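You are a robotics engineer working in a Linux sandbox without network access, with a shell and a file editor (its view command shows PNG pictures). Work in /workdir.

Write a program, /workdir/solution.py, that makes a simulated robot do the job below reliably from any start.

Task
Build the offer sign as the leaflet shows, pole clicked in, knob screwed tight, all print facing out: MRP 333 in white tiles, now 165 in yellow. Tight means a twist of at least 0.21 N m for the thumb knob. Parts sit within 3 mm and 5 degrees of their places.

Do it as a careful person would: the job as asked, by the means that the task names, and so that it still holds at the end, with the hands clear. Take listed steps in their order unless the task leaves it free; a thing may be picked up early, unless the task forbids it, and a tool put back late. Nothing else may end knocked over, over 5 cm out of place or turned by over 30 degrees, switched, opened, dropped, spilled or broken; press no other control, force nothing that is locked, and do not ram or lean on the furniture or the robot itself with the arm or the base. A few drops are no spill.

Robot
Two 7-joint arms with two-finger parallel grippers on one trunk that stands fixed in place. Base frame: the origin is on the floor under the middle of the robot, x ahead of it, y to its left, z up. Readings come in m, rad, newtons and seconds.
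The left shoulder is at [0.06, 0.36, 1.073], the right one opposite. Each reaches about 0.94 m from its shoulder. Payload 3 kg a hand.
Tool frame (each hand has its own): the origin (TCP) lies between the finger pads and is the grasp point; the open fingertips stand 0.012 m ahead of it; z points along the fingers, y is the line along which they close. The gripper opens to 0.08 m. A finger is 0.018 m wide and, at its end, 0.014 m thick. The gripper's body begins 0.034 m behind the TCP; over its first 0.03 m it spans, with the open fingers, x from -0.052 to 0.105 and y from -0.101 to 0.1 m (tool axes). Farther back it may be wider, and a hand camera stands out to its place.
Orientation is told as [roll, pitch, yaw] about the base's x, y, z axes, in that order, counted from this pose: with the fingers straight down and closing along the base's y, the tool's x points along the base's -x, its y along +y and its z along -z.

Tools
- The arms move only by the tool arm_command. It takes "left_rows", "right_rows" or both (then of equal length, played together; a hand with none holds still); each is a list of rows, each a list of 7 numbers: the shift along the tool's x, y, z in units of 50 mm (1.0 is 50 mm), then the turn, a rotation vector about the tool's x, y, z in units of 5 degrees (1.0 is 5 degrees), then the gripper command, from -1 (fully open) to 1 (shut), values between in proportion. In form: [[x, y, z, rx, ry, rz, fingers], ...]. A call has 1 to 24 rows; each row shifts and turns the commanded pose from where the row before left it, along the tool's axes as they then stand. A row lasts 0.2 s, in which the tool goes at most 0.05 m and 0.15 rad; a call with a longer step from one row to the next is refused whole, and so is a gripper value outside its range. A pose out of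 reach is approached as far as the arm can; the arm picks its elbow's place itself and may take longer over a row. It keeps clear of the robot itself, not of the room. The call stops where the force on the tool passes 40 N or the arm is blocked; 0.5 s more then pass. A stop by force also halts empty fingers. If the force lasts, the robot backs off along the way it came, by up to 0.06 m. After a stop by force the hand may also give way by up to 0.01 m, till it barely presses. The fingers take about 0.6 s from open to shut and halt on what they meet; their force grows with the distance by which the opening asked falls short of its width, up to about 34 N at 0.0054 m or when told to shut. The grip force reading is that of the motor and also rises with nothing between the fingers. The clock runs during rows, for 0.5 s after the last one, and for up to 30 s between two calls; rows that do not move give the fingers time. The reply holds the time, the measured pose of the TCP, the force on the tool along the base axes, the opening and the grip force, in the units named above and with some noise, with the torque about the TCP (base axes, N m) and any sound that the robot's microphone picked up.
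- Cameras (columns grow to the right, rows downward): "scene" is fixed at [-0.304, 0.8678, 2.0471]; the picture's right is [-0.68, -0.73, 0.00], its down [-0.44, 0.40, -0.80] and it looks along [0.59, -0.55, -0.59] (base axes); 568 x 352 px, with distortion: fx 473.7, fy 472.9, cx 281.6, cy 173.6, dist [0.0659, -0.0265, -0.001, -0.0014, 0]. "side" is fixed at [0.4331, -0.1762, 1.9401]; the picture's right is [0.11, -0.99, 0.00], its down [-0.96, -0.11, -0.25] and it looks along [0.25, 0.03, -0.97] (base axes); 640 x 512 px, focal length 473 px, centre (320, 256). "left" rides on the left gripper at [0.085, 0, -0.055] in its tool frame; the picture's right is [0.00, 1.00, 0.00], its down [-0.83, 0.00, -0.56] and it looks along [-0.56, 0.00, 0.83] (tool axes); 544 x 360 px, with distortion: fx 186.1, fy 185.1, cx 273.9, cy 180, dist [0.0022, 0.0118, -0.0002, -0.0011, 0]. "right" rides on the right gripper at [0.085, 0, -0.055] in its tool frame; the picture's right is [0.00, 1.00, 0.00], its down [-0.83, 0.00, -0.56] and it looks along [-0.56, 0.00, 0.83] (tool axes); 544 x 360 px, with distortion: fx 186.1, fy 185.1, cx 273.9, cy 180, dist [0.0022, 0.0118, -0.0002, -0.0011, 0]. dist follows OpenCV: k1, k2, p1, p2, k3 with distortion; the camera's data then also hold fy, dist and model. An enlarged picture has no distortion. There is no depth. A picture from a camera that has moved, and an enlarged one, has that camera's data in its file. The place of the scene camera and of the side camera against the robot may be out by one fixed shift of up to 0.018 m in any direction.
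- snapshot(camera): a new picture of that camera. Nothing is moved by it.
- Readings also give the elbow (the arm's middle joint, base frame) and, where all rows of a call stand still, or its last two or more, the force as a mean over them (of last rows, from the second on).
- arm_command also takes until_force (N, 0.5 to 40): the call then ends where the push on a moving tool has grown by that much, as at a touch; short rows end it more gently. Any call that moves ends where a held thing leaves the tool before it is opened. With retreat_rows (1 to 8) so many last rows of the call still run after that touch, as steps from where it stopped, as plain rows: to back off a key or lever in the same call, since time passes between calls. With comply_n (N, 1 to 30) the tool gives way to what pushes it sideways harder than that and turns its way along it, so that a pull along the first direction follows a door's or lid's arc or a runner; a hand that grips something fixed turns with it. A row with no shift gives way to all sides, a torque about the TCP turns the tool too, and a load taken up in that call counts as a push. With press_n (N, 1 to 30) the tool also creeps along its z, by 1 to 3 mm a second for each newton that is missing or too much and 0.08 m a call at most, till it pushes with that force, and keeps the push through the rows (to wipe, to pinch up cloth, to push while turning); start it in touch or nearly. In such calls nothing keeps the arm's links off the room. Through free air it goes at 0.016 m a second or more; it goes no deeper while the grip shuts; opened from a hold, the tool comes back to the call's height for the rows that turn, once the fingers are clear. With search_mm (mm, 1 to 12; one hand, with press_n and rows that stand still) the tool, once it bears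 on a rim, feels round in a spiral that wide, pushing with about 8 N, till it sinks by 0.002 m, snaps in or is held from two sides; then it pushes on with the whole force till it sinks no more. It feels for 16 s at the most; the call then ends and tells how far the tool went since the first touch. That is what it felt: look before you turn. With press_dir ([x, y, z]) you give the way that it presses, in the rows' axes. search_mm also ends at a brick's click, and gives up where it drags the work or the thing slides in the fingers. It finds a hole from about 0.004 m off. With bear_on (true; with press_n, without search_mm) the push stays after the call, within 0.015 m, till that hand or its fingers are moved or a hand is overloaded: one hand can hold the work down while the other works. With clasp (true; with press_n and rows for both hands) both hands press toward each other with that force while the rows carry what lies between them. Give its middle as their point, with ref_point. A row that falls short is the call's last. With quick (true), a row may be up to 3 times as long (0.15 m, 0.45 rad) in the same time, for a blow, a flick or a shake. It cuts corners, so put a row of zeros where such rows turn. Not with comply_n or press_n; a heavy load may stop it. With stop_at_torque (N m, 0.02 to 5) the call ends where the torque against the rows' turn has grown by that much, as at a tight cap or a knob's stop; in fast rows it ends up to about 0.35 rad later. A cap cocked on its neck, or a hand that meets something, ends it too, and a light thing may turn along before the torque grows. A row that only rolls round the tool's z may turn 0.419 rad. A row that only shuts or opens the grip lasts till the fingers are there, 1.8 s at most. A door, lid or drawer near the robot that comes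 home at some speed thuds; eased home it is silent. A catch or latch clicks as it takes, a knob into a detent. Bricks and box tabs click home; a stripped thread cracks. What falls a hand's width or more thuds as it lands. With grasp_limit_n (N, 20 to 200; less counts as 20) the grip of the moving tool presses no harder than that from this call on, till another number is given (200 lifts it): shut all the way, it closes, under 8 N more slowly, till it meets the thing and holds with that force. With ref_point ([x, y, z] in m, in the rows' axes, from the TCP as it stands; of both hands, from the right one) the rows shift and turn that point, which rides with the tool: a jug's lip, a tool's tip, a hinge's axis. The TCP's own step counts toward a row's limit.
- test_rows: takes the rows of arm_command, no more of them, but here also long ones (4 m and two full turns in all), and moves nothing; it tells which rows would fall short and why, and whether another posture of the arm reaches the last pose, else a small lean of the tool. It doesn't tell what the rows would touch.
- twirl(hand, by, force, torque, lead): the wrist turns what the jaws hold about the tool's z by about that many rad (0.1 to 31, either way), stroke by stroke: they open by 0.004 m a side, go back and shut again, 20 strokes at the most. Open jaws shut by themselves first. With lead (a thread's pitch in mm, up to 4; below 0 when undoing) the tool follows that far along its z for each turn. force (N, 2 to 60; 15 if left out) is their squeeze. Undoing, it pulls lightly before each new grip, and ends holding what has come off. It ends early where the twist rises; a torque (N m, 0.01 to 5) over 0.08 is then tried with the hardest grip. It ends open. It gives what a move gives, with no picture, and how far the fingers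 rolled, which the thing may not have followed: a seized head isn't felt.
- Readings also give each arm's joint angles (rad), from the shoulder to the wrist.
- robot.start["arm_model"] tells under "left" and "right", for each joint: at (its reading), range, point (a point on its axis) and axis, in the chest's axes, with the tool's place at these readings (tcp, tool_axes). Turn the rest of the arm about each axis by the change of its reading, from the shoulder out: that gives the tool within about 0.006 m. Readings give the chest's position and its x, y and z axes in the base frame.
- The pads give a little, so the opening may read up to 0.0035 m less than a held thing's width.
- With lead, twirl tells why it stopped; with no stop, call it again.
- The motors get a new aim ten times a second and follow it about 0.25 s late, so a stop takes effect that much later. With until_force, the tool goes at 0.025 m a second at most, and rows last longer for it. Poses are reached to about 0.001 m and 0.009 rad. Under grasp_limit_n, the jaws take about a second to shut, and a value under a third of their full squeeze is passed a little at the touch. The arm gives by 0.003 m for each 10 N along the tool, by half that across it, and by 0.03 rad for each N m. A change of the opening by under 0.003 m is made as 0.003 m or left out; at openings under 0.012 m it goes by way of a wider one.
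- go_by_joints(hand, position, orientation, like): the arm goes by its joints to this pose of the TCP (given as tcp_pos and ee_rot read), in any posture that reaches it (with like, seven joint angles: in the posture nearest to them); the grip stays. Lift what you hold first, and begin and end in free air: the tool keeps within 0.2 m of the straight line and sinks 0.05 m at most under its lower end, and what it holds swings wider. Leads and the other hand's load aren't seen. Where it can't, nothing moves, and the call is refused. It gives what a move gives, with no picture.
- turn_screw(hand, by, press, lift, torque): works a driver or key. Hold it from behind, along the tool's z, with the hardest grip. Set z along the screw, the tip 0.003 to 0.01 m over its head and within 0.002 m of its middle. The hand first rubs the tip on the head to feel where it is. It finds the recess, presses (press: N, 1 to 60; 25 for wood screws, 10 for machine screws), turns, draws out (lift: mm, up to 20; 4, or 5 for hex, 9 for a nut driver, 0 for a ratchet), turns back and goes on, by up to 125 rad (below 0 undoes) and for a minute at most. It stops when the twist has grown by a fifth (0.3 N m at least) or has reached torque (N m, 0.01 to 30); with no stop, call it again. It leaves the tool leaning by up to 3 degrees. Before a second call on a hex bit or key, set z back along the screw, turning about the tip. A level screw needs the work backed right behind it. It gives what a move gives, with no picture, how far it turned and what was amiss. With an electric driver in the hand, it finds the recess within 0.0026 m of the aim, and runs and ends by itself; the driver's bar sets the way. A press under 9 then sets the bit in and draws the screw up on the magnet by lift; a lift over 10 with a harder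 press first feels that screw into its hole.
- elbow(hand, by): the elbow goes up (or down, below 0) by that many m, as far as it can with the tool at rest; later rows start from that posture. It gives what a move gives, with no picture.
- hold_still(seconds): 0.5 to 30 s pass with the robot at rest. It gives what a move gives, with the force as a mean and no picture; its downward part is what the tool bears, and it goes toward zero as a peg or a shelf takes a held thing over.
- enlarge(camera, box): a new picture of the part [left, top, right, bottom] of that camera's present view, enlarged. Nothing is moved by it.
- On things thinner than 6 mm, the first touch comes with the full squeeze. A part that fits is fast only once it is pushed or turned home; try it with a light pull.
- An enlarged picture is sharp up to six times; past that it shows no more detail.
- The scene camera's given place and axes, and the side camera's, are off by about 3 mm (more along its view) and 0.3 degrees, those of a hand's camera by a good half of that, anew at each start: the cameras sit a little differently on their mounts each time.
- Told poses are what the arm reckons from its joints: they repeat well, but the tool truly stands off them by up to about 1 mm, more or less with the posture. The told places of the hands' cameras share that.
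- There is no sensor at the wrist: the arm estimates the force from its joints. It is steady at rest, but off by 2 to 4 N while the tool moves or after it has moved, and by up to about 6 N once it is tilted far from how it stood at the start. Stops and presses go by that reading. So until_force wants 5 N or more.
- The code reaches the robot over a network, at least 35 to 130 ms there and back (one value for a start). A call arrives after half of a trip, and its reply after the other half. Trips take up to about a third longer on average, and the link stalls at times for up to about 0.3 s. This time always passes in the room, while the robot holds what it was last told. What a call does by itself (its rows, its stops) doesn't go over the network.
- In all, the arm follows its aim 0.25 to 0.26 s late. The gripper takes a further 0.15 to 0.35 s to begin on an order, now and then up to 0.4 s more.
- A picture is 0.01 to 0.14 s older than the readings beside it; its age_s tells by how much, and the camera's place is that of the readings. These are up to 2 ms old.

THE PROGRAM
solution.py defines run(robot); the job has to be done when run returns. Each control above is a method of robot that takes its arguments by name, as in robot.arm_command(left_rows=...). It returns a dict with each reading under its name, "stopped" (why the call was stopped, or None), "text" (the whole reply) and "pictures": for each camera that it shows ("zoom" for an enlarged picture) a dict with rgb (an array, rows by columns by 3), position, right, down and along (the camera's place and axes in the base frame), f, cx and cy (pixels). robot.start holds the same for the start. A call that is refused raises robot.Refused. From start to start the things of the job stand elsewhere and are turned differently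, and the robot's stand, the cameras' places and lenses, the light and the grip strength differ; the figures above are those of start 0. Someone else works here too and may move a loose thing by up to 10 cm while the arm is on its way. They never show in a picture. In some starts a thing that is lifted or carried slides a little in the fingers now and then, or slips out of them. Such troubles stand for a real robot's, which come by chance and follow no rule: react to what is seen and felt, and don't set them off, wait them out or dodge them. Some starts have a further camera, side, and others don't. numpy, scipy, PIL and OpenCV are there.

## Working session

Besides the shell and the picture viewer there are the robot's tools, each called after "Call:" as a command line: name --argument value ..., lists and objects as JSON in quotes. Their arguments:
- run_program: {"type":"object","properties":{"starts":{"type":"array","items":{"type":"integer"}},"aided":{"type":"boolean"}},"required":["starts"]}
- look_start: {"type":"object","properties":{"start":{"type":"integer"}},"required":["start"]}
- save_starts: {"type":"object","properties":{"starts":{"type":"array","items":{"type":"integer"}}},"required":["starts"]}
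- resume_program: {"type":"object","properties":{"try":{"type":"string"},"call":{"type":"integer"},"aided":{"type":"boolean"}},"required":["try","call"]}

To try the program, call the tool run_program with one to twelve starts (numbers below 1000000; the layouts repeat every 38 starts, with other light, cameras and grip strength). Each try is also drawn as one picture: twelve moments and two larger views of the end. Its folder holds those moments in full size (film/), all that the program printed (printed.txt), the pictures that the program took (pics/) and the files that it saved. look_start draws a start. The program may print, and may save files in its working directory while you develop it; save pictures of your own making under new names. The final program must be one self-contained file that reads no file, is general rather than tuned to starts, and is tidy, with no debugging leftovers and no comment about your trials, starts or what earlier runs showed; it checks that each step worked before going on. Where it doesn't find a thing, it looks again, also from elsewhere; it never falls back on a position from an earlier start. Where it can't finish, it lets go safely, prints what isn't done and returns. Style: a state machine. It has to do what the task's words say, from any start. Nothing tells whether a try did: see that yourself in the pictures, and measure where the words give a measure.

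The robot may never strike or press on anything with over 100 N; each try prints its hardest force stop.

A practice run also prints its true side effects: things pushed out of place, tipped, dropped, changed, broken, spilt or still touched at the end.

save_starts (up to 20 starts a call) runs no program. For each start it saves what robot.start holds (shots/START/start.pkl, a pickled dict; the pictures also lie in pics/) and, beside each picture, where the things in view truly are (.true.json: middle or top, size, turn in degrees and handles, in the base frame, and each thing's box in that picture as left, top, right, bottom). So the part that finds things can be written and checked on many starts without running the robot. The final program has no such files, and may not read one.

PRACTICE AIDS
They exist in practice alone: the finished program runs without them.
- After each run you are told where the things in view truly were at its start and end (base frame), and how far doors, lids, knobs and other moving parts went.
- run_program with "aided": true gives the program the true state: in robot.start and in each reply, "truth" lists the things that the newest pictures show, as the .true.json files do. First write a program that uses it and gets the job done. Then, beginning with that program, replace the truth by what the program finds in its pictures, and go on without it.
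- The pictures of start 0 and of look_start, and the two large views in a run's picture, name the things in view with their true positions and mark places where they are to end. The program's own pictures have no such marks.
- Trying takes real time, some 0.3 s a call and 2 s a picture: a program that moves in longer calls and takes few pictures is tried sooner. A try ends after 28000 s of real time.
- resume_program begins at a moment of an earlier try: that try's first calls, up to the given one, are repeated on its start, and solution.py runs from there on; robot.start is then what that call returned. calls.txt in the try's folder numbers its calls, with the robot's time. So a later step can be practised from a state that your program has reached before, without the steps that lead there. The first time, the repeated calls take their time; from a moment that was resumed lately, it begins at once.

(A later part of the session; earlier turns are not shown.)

```bash
cd /workdir && f(){ grep -v "^ *o[0-9]* find\|look_for\|route rows\| carry $\| recover $\| release $\| grasp $\| insert $" runs/043_start$1/log.txt | cut -c1-175; }; f 200 | grep -B9 -A7 -m1 "FORCED"; echo ==198; f 198 | awk '/approach right disc/{n++} n>=1' | grep -v "^ *o[0-9]* fit\|^ *o[0-9]* side\|tum[0-9]* far\|replan" | head -75
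```

```text
      o029 fit pole 0.58 moved [ 0.7 -0.4 -0. ] 0.1deg  err [ 1.2  0.7 -0.9] h0 tilt0 
      o030 fit frame 0.44 moved [0.3 0.1 0.8] 0.8deg  err [ 1.  -0.   1.5] h0 tilt1 
      misfit 0.3 0.8 0.8
#113 204s/407s approach left knob  lean 0 cost 1.02 -> frame
      o031 fit knob 0.90 moved [0.1 0.8 0.2] 0.0deg  err [-0.1  0.8  0.1] h61 tilt0 
      o032 fit knob 0.83 moved [ 0.5 -0.1  0.2] 0.0deg  err [0.5 0.7 0.3] h61 tilt0 
      gap 26.7
      way [[481, -93, 35], [487, -135, 82], [386, 12, 278], [302, 68, 229]]
       left arm_command #132 ['heard: thud, thud'] [-0.8, -0.1, -1.1] 0.0386
   FORCED DROP at [ 495.1 -101.5  958.1] gap 0.0
      go failed left [ 697.7   83.7 1104.7] miss [-203.3 -185.  -147.4] 90.5deg spare 67 twist 3 swing [ 0. -0.  0.] q [0.7, 0.38, 0.13, 1.86, -0.05, 0.9, -1.87]
   SETBACK the left arm was stopped: the held thing left the tool 
#135 242s/435s search knob
      o033 fit knob 0.10 moved [-0.8  1.4  3.7] 1.3deg  err [ 227.1  191.5 1064.8] h46 tilt0 FAILED
      o034 tum01 far 3 0.28 0.24 0.25 0.28 at [ 581.5 -141.4  891.3] y [-0.6  0.   0.8] z [-0.8 -0.  -0.6]  err [111.5 -34.4 879.3] h52 tilt0 15s
      o035 tum02 close 3 0.41 0.40 0.38 0.40 at [581.7 -99.6 893.5] y [-0.5 -0.   0.9] z [-0.9  0.  -0.5]  err [111.7   7.4 881.5] h53 tilt0 9s
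      o036 tum03 close 3 0.27 0.26 0.26 0.23 at [577.9 -92.  893.4] y [-0.9 -0.   0.5] z [0.5 0.  0.9]  err [107.9  15.  881.4] h-128 tilt0 5s
==198
#493 945s/1260s approach right disc  lean 0 cost 1.02 -> frame
      gap 4.2
      way [[603, -17, 101], [555, 36, 109], [431, 67, 296], [353, 62, 273]]
   FORCED DROP at [ 667.6 -268.3  984.8] gap 0.0
      go failed right [ 692.8  -66.  1148.9] miss [ -25.5 -201.9 -165.2] 4.8deg spare 47 twist 16 swing [ 0. -0.  0.] q [0.25, 0.3, -0.11, 1.91, 0.04, 0.96, -1.46]
   SETBACK the right arm was stopped: the held thing left the tool 
#510 972s/1285s search disc
      o105 tum08 close 3 0.68 0.67 0.67 0.67 at [ 693.2 -287.4  885.9] y [ 0.  0. -1.] z [1.  0.1 0. ]  err [ 0.2 -0.4 -0.1] h-0 tilt90 8s
      look_round True 0.68  err [ 0.2 -0.4  0. ] h-0 tilt90
#526 1007s/1335s approach right disc  lean 0 cost 7.52 -> station MAKESHIFT at [  0.  -11.7  55. ] y[-1.  0.  0.] z[ 0.  1. -0.] w71 put lean 0
      gap 70.3
      way [[573, 70, 40], [583, 65, 58], [704, 23, 53], [815, -42, 26]]
#542 1033s/1355s align 
      o108 held disc 1 0.74/0.74/0.32 moved [-0.1  0.1 -0.5] 0.4deg  err [-0.3 -0.5  1.3] h0 tilt90
       right arm_command #550 ['stopped in row 4 (right hand): touch; the commanded pose now'] [-1.3, -0.5, -0.7] 0.0703
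      height 0.9 [-1.3 -0.5 -0.7]
#552 1043s/1364s approach right disc  lean 31 cost 4.00 -> frame MAKESHIFT at [  0.  -12.8  55. ] y[-1.  0.  0.] z[ 0.   0.9 -0.5] w71 put lean 59
      gap 70.3
      way [[817, -42, 34], [581, 5, 120], [397, 42, 301], [351, 51, 258]]
#568 1067s/1386s align 
      o113 held disc 2 0.64/0.64/0.60 moved [0.8 0.2 1. ] 0.4deg  err [0.6 0.5 0. ] h-0 tilt1
      height 9.3 [-1.5  1.  -1.8]
#577 1079s/1399s verify 
   SETBACK the disc is the other way round 
#580 1081s/1401s approach right disc  lean 9 cost 2.22 -> parts holder
      gap 4.2
      way [[357, 65, 263], [410, 59, 282], [527, 49, 138], [604, -16, 110]]
#597 1110s/1427s align 
      go failed left [ 378.9 -312.7 1024.3] miss [ 1.3 76.4 12.5] 9.5deg spare 120 twist 124 swing [ -0.3 -64.    0. ] q [-0.75, -1.07, 1.74, 1.96, 0.12, 0.54, 1.13]
      go failed left [ 516.7 -194.1 1053.1] miss [-5.3 -0.7 -2.6] 1.6deg spare 217 twist 45 swing [-40.  -33.2   0. ] q [-2.1, -0.36, 2.85, 2.0, -0.81, -0.18, 0.83]
      o120 held disc 2 0.43/0.43/0.52 moved [-0.3  2.3 -0. ] 0.4deg  err [-0.2  0.9  0.6] h180 tilt0
       right arm_command #614 ['stopped in row 6 (right hand): touch; the commanded pose now'] [0.6, -1.9, -0.3] 0.0042
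   SETBACK the disc did not go in height 16.2
      way [[607, -16, 106], [561, -17, 128], [496, -35, 109]]
#620 1145s/1472s align 
      o123 held disc 2 0.42/0.42/0.45 moved [ 0.4 -2.6  0.2] 0.5deg  err [ 1.  -1.1  0.6] h-180 tilt0
       right arm_command #627 ['stopped in row 5 (right hand): touch; the commanded pose now'] [1.1, -1.5, -0.5] 0.0042
   SETBACK the disc did not go in height 16.3
      way [[495, -35, 106], [526, 26, 116], [562, 23, 107], [609, -1, 115], [600, -15, 108]]
#636 1176s/1519s align 
      go failed left [ 378.9 -313.3 1023.1] miss [ 0.5 48.3  8.3] 6.2deg spare 120 twist 123 swing [ -0.6 -64.    0. ] q [-0.9, -0.85, 1.94, 1.84, -0.39, 0.61, 1.53]
      go failed left [ 503.9 -179.1 1016.9] miss [-124.5  -85.8   14.5] 48.0deg spare 243 twist 45 swing [-49.4 -40.7   0. ] q [-0.9, -0.85, 1.94, 1.84, -0.39, 0.61, 1.53]
      o126 held disc 2 0.37/0.37/0.37 moved [-0.1 -0.4 -0.6] 0.1deg  err [0.9 0.  0.7] h180 tilt0
       right arm_command #653 ['stopped in row 6 (right hand): touch; the commanded pose now'] [-0.5, -0.6, 0.2] 0.0042
   SETBACK the disc did not go in height 15.6
      way [[599, -14, 106], [528, -27, 127], [488, -35, 109]]
#659 1208s/1570s align 
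      o129 held disc 2 0.38/0.38/0.36 moved [-0.1  0.3  1. ] 0.1deg  err [-0.2  0.8  1.3] h-179 tilt0
      height 1.4 [-2.  -2.   8.6]
#673 1226s/1594s approach right disc  lean 0 cost 1.02 -> frame
      gap 4.2
      way [[491, -37, 99], [404, 15, 290], [353, 64, 273]]
#691 1256s/1626s align 
      o134 held disc 2 0.52/0.52/0.37 moved [-0.1 -0.8  0.8] 0.2deg  err [ 1.  -0.5  0.9] h180 tilt0
      height 0.2 [-2.1 -1.6  7. ]
#705 1273s/1649s verify 
   SETBACK the disc is the other way round 
#709 1277s/1652s approach right disc  lean 9 cost 2.29 -> parts holder
      gap 4.2
      way [[350, 65, 263], [359, 97, 267], [435, 98, 234], [599, -16, 109]]
#723 1298s/1676s align 
      go failed left [ 378.6 -315.  1023.6] miss [ 1.9 56.3  8.9] 7.1deg spare 117 twist 124 swing [  0.2 -64.    0. ] q [0.59, 0.58, 0.87, 1.76, -1.58, 1.36, 1.97]
      go failed left [ 501.9 -179.2 1017.3] miss [-121.4  -79.5   15.2] 48.0deg spare 245 twist 46 swing [-48.9 -41.3   0. ] q [0.59, 0.58, 0.87, 1.76, -1.58, 1.36, 1.97]
      o141 held disc 2 0.51/0.51/0.66 moved [-0.3  0.6  0.7] 0.4deg  err [0.  1.  0.1] h0 tilt0
       right arm_command #740 ['stopped in row 6 (right hand): touch; the commanded pose now'] [-1.6, -0.8, -0.3] 0.0042
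   SETBACK the disc did not go in height 15.9
      go failed left [ 380.  500. 1160.] miss [  2.3 -15.7  -4.9] 0.9deg spare 488 twist -35 swing [-26.9 -58.2   0. ] q [0.44, -0.94, -1.04, 2.48, -2.86, -0.57, 1.88]
      way [[601, -16, 105], [603, 39, 116], [513, 12, 105], [519, -5, 123], [494, -37, 108]]
#751 1344s/1738s align 
      o144 held disc 2 0.54/0.54/0.64 moved [-0.6  0.7 -0.3] 0.4deg  err [ 0.7 -1.3  0.5] h-0 tilt0
       right arm_command #758 ['stopped in row 6 (right hand): touch; the commanded pose now'] [-0.9, -0.5, -0.8] 0.0042
   SETBACK the disc did not go in height 15.7
      way [[496, -36, 105], [539, 6, 118], [605, -16, 108]]
#764 1365s/1769s align 
      go failed left [ 377.9 -314.2 1022.9] miss [-0.2 38.5  6.6] 5.1deg spare 119 twist 123 swing [ -0.5 -64.    0. ] q [-0.83, -1.14, 1.78, 1.81, 0.11, 0.59, 1.25]
```

```bash
cd /workdir && ls && wc -l src/*.py && diff -r src src_040 | head -120
```

```text
build.py
dev
ed.py
mkres.py
mont.py
pics
runs
shots
solution.py
src
src_029
src_031
src_032
src_033
src_034
src_034a
src_036
src_038
src_039
src_040
start0
tab.py
v
    13 src/00_head.py
    99 src/10_geometry.py
   173 src/20_shape.py
   220 src/30_parts.py
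   337 src/40_vision.py
   164 src/43_fallen.py
    44 src/45_digits.py
   300 src/50_arm.py
   322 src/60_world.py
    98 src/65_grips.py
   277 src/67_plans.py
   328 src/70_eyes.py
   494 src/90_job.py
  2869 total
diff -r src/50_arm.py src_040/50_arm.py
171d170
<                 self.lift_elbow()
181,186d179
< 
<     def lift_elbow(self):
<         """Raises the elbow if it has swung far out to the side."""
<         if abs(math.sin(self.joints[1]) * math.sin(self.joints[2])) > 0.6:
<             with suppress(Setback):
<                 self.read(self.call("elbow", hand=self.side, by=0.2))
diff -r src/90_job.py src_040/90_job.py
193,194c193,196
<         if part.digit and part.base is self.world.rack:
<             self.check_digit(arm, part)
---
>         if part.digit and not part.fallen:
>             if read_digit(part.shape, part.pose, arm.look_at(part.corners)) not in (part.digit, None):
>                 part.root.sure = False
>                 raise Setback(f"the {part.name} bears another digit")
199,207d200
<     def check_digit(self, arm, tile):
<         """A tile that shows another digit has been mixed up with the one that was thought to bear it."""
<         digit = read_digit(tile.shape, tile.pose, arm.look_at(tile.corners))
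<         if digit not in (tile.digit, None):
<             twin = next((each for each in self.world.family(tile.base) if (each.shape, each.digit) == (tile.shape, digit)), tile)
<             twin.digit, tile.digit = tile.digit, digit
<             tile.root.sure = False
<             raise Setback(f"the {tile.name} bears another digit")
< 
348c341
<         self.trying, arm.wary = laying_stand(self.world, arm), True
---
>         self.trying = laying_stand(self.world, arm)
```

```bash
cd /workdir && cat src/90_job.py
```

```text
# ---------------------------------------------------------------------------
# The job: a state machine.  Each state does one thing and gives the next one.
# ---------------------------------------------------------------------------

NOW_PRICE, MRP = "165", "333"
SETBACKS_PER_STEP, MOVES_PER_STEP, MOST_DRAGS = 12, 20, 4
# How many mm beside its measured place a part is tried, after it has met the rim so many times.
RIM_TRIES = [(0, 0, 0), (0, 0, 0), (1.5, 0, 0), (-1.5, 0, 0), (0, 1.5, 0), (0, -1.5, 0)]

Step = namedtuple("Step", "name seat digit")


class Job:
    def __init__(self, robot):
        self.arms = [Arm(robot, "left"), Arm(robot, "right")]
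        self.world = world = World(self.arms)
        self.eyes = Eyes(world)
        self.steps = [
            Step("pole clicked into the foot", Seat(world.foot, POLE, at(POLE_IN_FOOT), 36.0), None),
            Step("frame on the pole", Seat(world.pole, FRAME, at(FRAME_ON_POLE), 57.2, tip=SLEEVE_MOUTH), None),
            Step("knob screwed tight", Seat(world.frame, KNOB, at(KNOB_ON_FRAME), 7.6), None),
            *[Step(f"yellow {digit} in the now row", Seat(world.frame, YELLOW_TILE, at(place), SLOT_DEPTH), digit)
              for digit, place in zip(NOW_PRICE, YELLOW_SLOTS)],
            *[Step(f"white {digit} in the MRP row", Seat(world.frame, WHITE_TILE, at(place), SLOT_DEPTH), digit)
              for digit, place in zip(MRP, WHITE_SLOTS)],
            Step("name plate in the frame", Seat(world.frame, PLATE, at(PLATE_SLOT), SLOT_DEPTH), None),
            Step("disc in the frame", Seat(world.frame, DISC, at(DISC_SLOT), SLOT_DEPTH), None)]
        self.step = self.move = self.pull = self.trying = self.taken_at = self.taken_from = None
        self.foot_placed = self.knob_sought = False
        self.setbacks, self.moves, self.misfits = Counter(), Counter(), Counter()
        self.drags = self.rims_met = 0

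    def run(self):
        state = self.calibrate
        while state:
            try:
                state = state()
            except (Setback, ArithmeticError, ValueError) as setback:
                print(f"Setback: {setback}.")
                self.world.foot.sure &= not isinstance(setback, Bump)
                state = self.after_setback(state)
        undone = [step.name for step in self.steps if not self.done(step)]
        print("Not done: " + "; ".join(undone) + "." if undone else "The sign is built.")

    def after_setback(self, state):
        if state == self.finish:
            return None
        if state == self.give_up:
            return self.finish
        self.setbacks[self.step] += 1
        return self.give_up if self.setbacks[self.step] > SETBACKS_PER_STEP + 2 else self.recover

    def done(self, step):
        part = self.world.occupant(step.seat)
        return bool(part and part.fast)

    def candidates(self, step):
        """The parts that may go into a step's seat."""
        taken = [other.seat for other in self.steps if other is not step]
        return [thing for thing in self.world.things
                if thing.shape is step.seat.shape and thing.digit == step.digit and thing.seat not in taken]

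    # Getting ready

    def calibrate(self):
        for arm in self.arms:
            for _ in range(4):
                if arm.calibrate():
                    break
                arm.go(nudged(arm.aim, (-0.04, 0.03 * arm.handedness, 0.01)))
        return self.choose

    def choose(self):
        """Decides what comes next."""
        world, self.trying = self.world, None
        if not world.station.known:
            return self.survey
        world.true_up()
        self.step = next((step for step in self.steps if not self.done(step)), None)
        parts = self.candidates(self.step) if self.step else []
        for thing in (world.rack, world.holder, world.foot, world.frame, *parts):
            if not thing.root.sure:
                return partial(self.search, thing.root)
        if any(world.load_of(arm) for arm in self.arms):
            self.replan()
            return self.carry
        if self.step is None:
            return self.inspect
        if world.occupant(self.step.seat):
            return self.secure
        if not all(self.candidates(step) for step in self.steps):
            return self.read_tiles
        if not self.foot_placed and self.drags < MOST_DRAGS:
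            return self.plan_pull
        return self.plan_move

    def plan_move(self):
        """Plans for a fallen part first."""
        world, seat, parts = self.world, self.step.seat, self.candidates(self.step)
        parts = [part for part in parts if part.fallen] or parts
        self.moves[self.step] += 1
        if self.moves[self.step] > MOVES_PER_STEP:
            return self.give_up
        for plan in (partial(next_move, world, parts, seat), partial(fishing_move, world, parts[0])):
            self.move = plan() or clearing_move(world, parts, plan)
            if self.move:
                return self.approach
        parts[0].root.sure = False
        raise Setback(f"no hand can bring the {parts[0].name} to its place")

    def replan(self):
        """Plans anew for the part in the hand, as it now sits there.  Gives whether it goes to another place."""
        move = self.move
        if move.seat and move.part.shape is self.step.seat.shape:
            self.move = next_move(self.world, [move.part], self.step.seat) or move._replace(seat=None)
        return not self.move.seat or not near(*(each.seat.goal(each.offset) for each in (move, self.move)), 5 * MM, 5 * DEG)

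    def survey(self):
        self.eyes.survey()
        return self.choose

    def search(self, thing):
        world = self.world
        seats = (self.move.seat, self.taken_from) if self.move and thing is self.move.part else ()
        if any(self.eyes.look_in(thing, seat) for seat in seats
               if seat and seat.base is not world.station and not world.occupant(seat)):
            return self.choose
        if self.eyes.hunt(thing):
            thing.sightings += [thing.middle] * thing.fallen
        elif thing.sightings and self.setbacks[self.step] < SETBACKS_PER_STEP / 2:
            thing.sightings = []
        else:
            print(f"The {thing.name} is nowhere to be seen.")
            return self.give_up
        return self.choose

    def read_tiles(self):
        for slant in (42, 54, 32):
            self.eyes.read_tiles(slant)
            if all(tile.digit for tile in self.world.tiles):
                break
        if not all(self.candidates(step) for step in self.steps):
            self.world.rack.sure = False
            raise Setback("a digit is missing from the rack")
        return self.choose

    def plan_pull(self):
        """Draws the foot nearer, if the hands could not build the sign where it stands."""
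        world, foot = self.world, self.world.foot
        if not self.knob_sought:
            self.knob_sought = True
            self.eyes.hunt(world.knob, 10)
        trials = []
        for pull in foot_pulls(world)[:16]:
            move = Relay(world, foot, [], [world.bare_place(FOOT, nudged(foot.pose, pull))], GRIPS[FOOT]).first_move()
            if move or not pull.any():
                trials.append((self.rehearse(pull), pull, move))
                if trials[-1][0] == 0:
                    break
        if not trials:
            raise Setback("the foot cannot be brought within reach")
        _, self.pull, self.move = min(trials, key=lambda trial: trial[0])
        self.foot_placed = not self.pull.any()
        return self.choose if self.foot_placed else self.approach

    def rehearse(self, pull):
        """How many steps could not be planned once the foot is pulled so far."""
        world, failures = self.world, 0
        with world.supposing():
            world.foot.pose = nudged(world.foot.pose, pull)
            for step in self.steps:
                while not world.occupant(step.seat):
                    parts = self.candidates(step)
                    move = next_move(world, parts, step.seat, makeshift=False) if parts[0].known else None
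                    if move:
                        world.set_in(move.part, move.seat, move.offset)
                    else:
                        failures += parts[0].known
                        world.set_in(parts[0], step.seat, step.seat.offsets[0])
        return failures

    # Moving a part

    def approach(self):
        """Comes over the part and measures it from ever nearer."""
        _, arm, part, each, _, _ = self.move
        self.trying = part.pose @ each.pose
        self.eyes.travel(arm, arm.within_reach(drawn_back(part.pose @ each.pose, 0.06), 0.01))
        arm.set_opening(each.opening)
        self.eyes.observe(arm, part)
        if part.digit and part.base is self.world.rack:
            self.check_digit(arm, part)
        arm.go(arm.within_reach(drawn_back(part.pose @ each.pose, 0.018), 0.003), stride=0.015, touch=15)
        self.eyes.observe(arm, part, 0.5)
        return self.grasp

    def check_digit(self, arm, tile):
        """A tile that shows another digit has been mixed up with the one that was thought to bear it."""
        digit = read_digit(tile.shape, tile.pose, arm.look_at(tile.corners))
        if digit not in (tile.digit, None):
            twin = next((each for each in self.world.family(tile.base) if (each.shape, each.digit) == (tile.shape, digit)), tile)
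            twin.digit, tile.digit = tile.digit, digit
            tile.root.sure = False
            raise Setback(f"the {tile.name} bears another digit")

    def lower_fingers(self, arm, end, feel):
        """Lowers the open fingers to a pose, or to a touch just short of it.  Gives whether they got there."""
        start = drawn_back(end, 0.012 + feel)
        arm.settle(start)
        down = unit((end - start)[:3, 3])
        if not arm.creep(down * (down @ (end - arm.pose)[:3, 3]), 8, stride=0.002 if feel else 0.004):
            return True
        there = distance(arm.pose, end) < max(3 * MM, feel + 1.2 * MM)
        if not (there and feel):
            arm.creep(-down * (MM if there else 6 * MM))
        return there

    def grasp(self):
        """Lowers the fingers round the part and takes it.  In a narrow gap they try a little to each side."""
        _, arm, part, each, _, _ = self.move
        target = part.pose @ each.pose
        asides = (0, 0.7, -0.7, 0) if each.opening - each.width < 6 * MM else (0,)
        if not any(self.lower_fingers(arm, drawn_back(target @ at((0, aside, 0)), -each.feel), each.feel) for aside in asides):
            part.root.sure = False
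            raise Setback(f"the fingers met something over the {part.name}")
        arm.grip = each
        arm.set_opening(0.0)
        if arm.empty() or self.move.seat and not arm.holds():
            part.root.sure = False
            raise Setback(f"the fingers did not close on the {part.name}")
        if part is self.world.foot:
            return self.drag
        self.taken_at, self.taken_from, part.sightings = arm.pose, part.seat, []
        lift, miss = part.lift, (invert(arm.pose) @ target)[:3, 3]
        offset = shift(miss[0], 0, miss[2]) @ invert(each.pose)
        part.attach(arm, offset if self.move.seat else squared(offset))
        arm.heard_snap = False
        if arm.creep(lift * EZ, 30, stride=0.006):
            raise Setback(f"the {part.name} did not come free")
        return self.carry

    def drag(self):
        """Draws the foot over the table.  It lags behind the fingers, so it is looked for anew."""
        arm, foot = self.move.arm, self.world.foot
        start, self.drags = arm.pose, self.drags + 1
        arm.creep(self.pull + 5 * MM * unit(self.pull), 30, stride=0.006)
        foot.pose = nudged(foot.pose, (arm.pose - start)[:3, 3] * (1, 1, 0))
        arm.set_opening(self.move.grip.opening)
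        arm.creep(0.05 * EZ, stride=0.02)
        foot.sure = False
        return self.choose

    def tool_goal(self, height):
        """The pose of the tool that holds the part so far above the end of its seat."""
        move = self.move
        return raised(move.seat.goal(move.offset), height) @ invert(move.part.offset)

    def carry(self):
        _, arm, part, _, seat, _ = self.move
        if not seat:
            return self.lay_down
        self.trying = self.tool_goal(0.0)
        self.eyes.travel(arm, arm.within_reach(self.tool_goal(seat.entry + 0.015), 0.003))
        if not arm.holds():
            raise Setback(f"the {part.name} has left the fingers")
        return self.align

    def align(self):
        """Measures the seat and the part in the hand, and brings the one right over the other."""
        _, arm, part, each, seat, _ = self.move
        base, views = seat.base, [arm.look_at(part.corners, 0.01)]
        if base is not self.world.station:
            both = [*views, arm.look_at(base.edges_near(seat.mouth, 0.11))]
            self.eyes.require(base, both, self.eyes.sway(base, 0.6))
            if self.eyes.hidden(base, both) or part.shape is not FRAME and (not each.short or self.setbacks[self.step]):
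                views += filter(None, [self.eyes.side_view(arm, seat)])
            if part.shape is KNOB:
                self.eyes.centre_on_stud([*views, both[1]])
        before = part.corners
        self.eyes.observe_load(arm, views)
        if np.abs(part.corners - before).max() > 5 * MM and self.replan():
            return self.carry
        goal = at(RIM_TRIES[self.rims_met % len(RIM_TRIES)]) @ self.tool_goal(seat.entry + 0.004)
        arm.go(goal, stride=0.008)
        arm.settle(goal, carry(part.offset, seat.tip))
        return self.start_knob if seat.shape is KNOB and base is self.world.frame else self.insert

    def height(self):
        """How far the held part is above the end of its seat."""
        move = self.move
        return carry(move.part.pose, move.seat.tip)[2] - carry(move.seat.goal(move.offset), move.seat.tip)[2]

    def insert(self):
        """Lowers the part into its seat.  The frame feels its way on if it lands on the rim."""
        _, arm, part, each, seat, _ = self.move
        end = min(each.short, seat.entry)
        beyond = 0.0 if end else 4 * MM
        gently = part.shape in TILES and end and not self.rims_met
        arm.creep((end - beyond - self.height()) * EZ, 7 if gently else 12, stride=0.0025)
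        if self.height() > end + 3 * MM and part.shape is FRAME:
            arm.press(9, search_mm=4)
            arm.ease()
        if self.height() > end + (10 if seat.base in (self.world.station, self.world.foot) else 3) * MM:
            self.rims_met += 1
            raise Setback(f"the {part.name} did not go in")
        return self.click if seat.base is self.world.foot else self.release

    def start_knob(self):
        """Sets the knob on the stud with a light push.  If it lands on the stud's rim, it feels its way on.

        The push is not ended by a touch, because the hand would give way and draw the knob off again."""
        arm = self.move.arm
        if arm.creep(((KNOB_LOOSE - 2) * MM - self.height()) * EZ, stride=0.002):
            raise Setback("the knob met something over the stud")
        if self.height() > (KNOB_LOOSE + 1.2) * MM:
            arm.press(9, search_mm=3)
            self.world.foot.sure = False
        return self.release

    def click(self):
        """Presses the pole until its catch is heard."""
        arm = self.move.arm
        for extra in (4, 7, 9, 9):
            if not arm.heard_snap:
                arm.press(30)
            if not arm.heard_snap:
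                arm.creep(-0.008 * EZ, extra, stride=0.001)
            arm.ease()
        if not arm.heard_snap:
            raise Setback("the pole did not click")
        return self.release

    def release(self):
        _, arm, part, each, seat, offset = self.move
        arm.set_opening(each.width + RELEASE)
        self.world.set_in(part, seat, offset)
        self.rims_met = 0
        arm.rise()
        return self.choose

    def lay_down(self):
        """Lays the part on a free spot of the table, to be looked for and taken anew."""
        arm = self.move.arm
        with suppress(Setback):
            self.eyes.observe_load(arm, [arm.look_at(self.move.part.corners, 0.01)])
        self.trying, arm.wary = laying_stand(self.world, arm), True
        self.eyes.travel(arm, self.trying)
        self.let_go(arm)
        return self.choose

    def let_go(self, arm):
        """Lowers what the hand holds until it touches, and leaves it there."""
        part = self.world.load_of(arm)
        if arm.empty() or not arm.creep((TABLE_TOP - arm.pose[2, 3]) * EZ, 7):
            raise Setback(f"the {part.name} could not be set down")
        arm.open_a_little()
        part.lose()
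        arm.rise(0.04)

    # Making a part fast

    def secure(self):
        """Chooses how to make the part in the seat fast.  One that keeps sitting badly is put in anew."""
        seat = self.step.seat
        part = self.world.occupant(seat)
        if part.shape is KNOB:
            return self.tighten
        if self.misfits[seat] >= 2:
            self.misfits[seat] = 0
            self.move = next_move(self.world, [part], seat)
            if self.move:
                return self.approach
        return self.press_home if part.shape in TILES or part.shape in CARDS and self.misfits[seat] else self.verify

    def tighten(self):
        """Runs the knob down with a light grip, then tightens it with a firm one."""
        world, seat = self.world, self.step.seat
        knob = world.occupant(seat)
        arm, stand = twirl_stand(self.arms, seat.goal(knob.offset))
        self.eyes.travel(arm, arm.within_reach(raised(stand, 0.03), 0.006))
        arm.set_opening(0.046)
        view = arm.look_at(knob.corners, 0.02)
        self.eyes.require(world.frame, [view, arm.look_at(world.frame.corners)], self.eyes.sway(world.frame, 0.6))
        knob.offset = raised(seat.offsets[0], KNOB_LOOSE * MM / 2)
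        self.eyes.require(knob, [view], freedoms(move=(1, 1, 4)))
        stand = nudged(stand, carry(knob.pose, (0, 0, KNOB_GRASP * MM)) - stand[:3, 3])
        arm.settle(raised(stand, 0.012))
        if arm.creep(stand[:3, 3] - arm.pose[:3, 3], 8):
            raise Setback("the fingers met something over the knob")
        for _ in range(3):
            if arm.twirl(20, 15, 0.3):
                break
        stops_felt = 0
        for _ in range(6):
            stops_felt += arm.twirl(0.8, 60, 0.4)
            if stops_felt == 2:
                break
        arm.set_opening(0.046)
        arm.rise()
        if stops_felt < 2:
            raise Setback("the knob did not come tight")
        return self.verify

    def press_home(self):
        """Pushes a card to the end of its slot with the shut fingertips."""
        arm, stand = pressing_stand(self.world, self.world.occupant(self.step.seat))
        self.eyes.travel(arm, arm.within_reach(raised(stand, 0.028), 0.003))
        arm.set_opening(0.0)
        arm.go(raised(stand, 0.014), stride=0.008)
        arm.creep(-0.018 * EZ, 12, stride=0.003)
        arm.rise()
        arm.set_opening(0.046)
        return self.verify

    def verify(self):
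        """Looks whether the part sits home."""
        seat, eyes = self.step.seat, self.eyes
        part = self.world.occupant(seat)
        part.offset = seat.nearest(part.offset)
        view = eyes.view_of(part)
        eyes.measure(seat.base, [view], eyes.sway(seat.base, 0.5))
        eyes.require(part, [view], freedoms(move=(1.5, 1.5, 3), rotation=(1.5, 1.5, 1)))
        aside, above, angle = seat.misfit(part.offset)
        if aside > 3.5 * MM or above > 2.5 * MM or angle > 4.5 * DEG:
            self.misfits[seat] += 1
            raise Setback(f"the {part.name} does not sit home")
        part.fast = True
        for arm in self.arms:
            arm.wary = False
        return self.choose

    def inspect(self):
        """Looks from the front whether all is still in the sign."""
        world, eyes = self.world, self.eyes
        sign = world.family(world.frame.root)
        arm = eyes.stand_over(np.vstack([thing.corners for thing in sign[2:]]), 0.24, 50, hidden=sign)
        eyes.observe(arm, world.frame)
        for step in self.steps[3:]:
            card = world.occupant(step.seat)
            card.fast = eyes.measure(card, [arm.look_at(card.corners, 0.015)], eyes.sway(card))
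            if not card.fast:
                raise Setback(f"the {card.name} does not show in the sign")
        return self.finish

    # Setbacks and the end

    def recover(self):
        """Takes stock of the hands and draws them up, clear of the work."""
        world = self.world
        for arm in self.arms:
            arm.read(arm.call("hold_still", seconds=0.5))
            arm.aim, part = arm.pose, world.load_of(arm)
            if part and arm.empty():
                self.write_off(part)
            elif part and not arm.holds():
                self.move = self.move._replace(seat=None)
            elif not part and arm.opening == 0 and not arm.empty():
                arm.open_a_little()
            for _ in range(6):
                if world.room(arm, arm.pose, arm.gap) > 8 * MM or arm.creep(0.012 * EZ, 20, stride=0.006):
                    break
        if self.trying is not None:
            self.move.arm.failures.append(self.trying)
        return self.give_up if self.setbacks[self.step] > SETBACKS_PER_STEP else self.choose

    def write_off(self, part):
        """A part that has left the fingers is taken to lie below them, a little way back."""
        back = (self.taken_at - part.base.pose)[:3, 3]
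        x, y, _ = part.middle + unit(back) * min(np.linalg.norm(back), 0.06)
        part.lose()
        top = relief(self.world.bodies(part), list(product(x + np.arange(-0.04, 0.05, 0.01), y + np.arange(-0.04, 0.05, 0.01))))
        part.pose, self.trying = shift(x, y, top.max()) @ ways_to_rest(part.shape)[0], self.taken_at

    def give_up(self):
        """Sets down what a hand still holds, if it can on a free spot."""
        for arm in filter(self.world.load_of, self.arms):
            with suppress(Setback):
                self.eyes.travel(arm, laying_stand(self.world, arm))
            self.let_go(arm)
        return self.finish

    def finish(self):
        """Takes the hands clear of the work."""
        for arm in self.arms:
            try:
                self.eyes.park(arm)
            except Setback:
                arm.creep(0.06 * EZ, 20, stride=0.01)


def run(robot):
    Job(robot).run()
```

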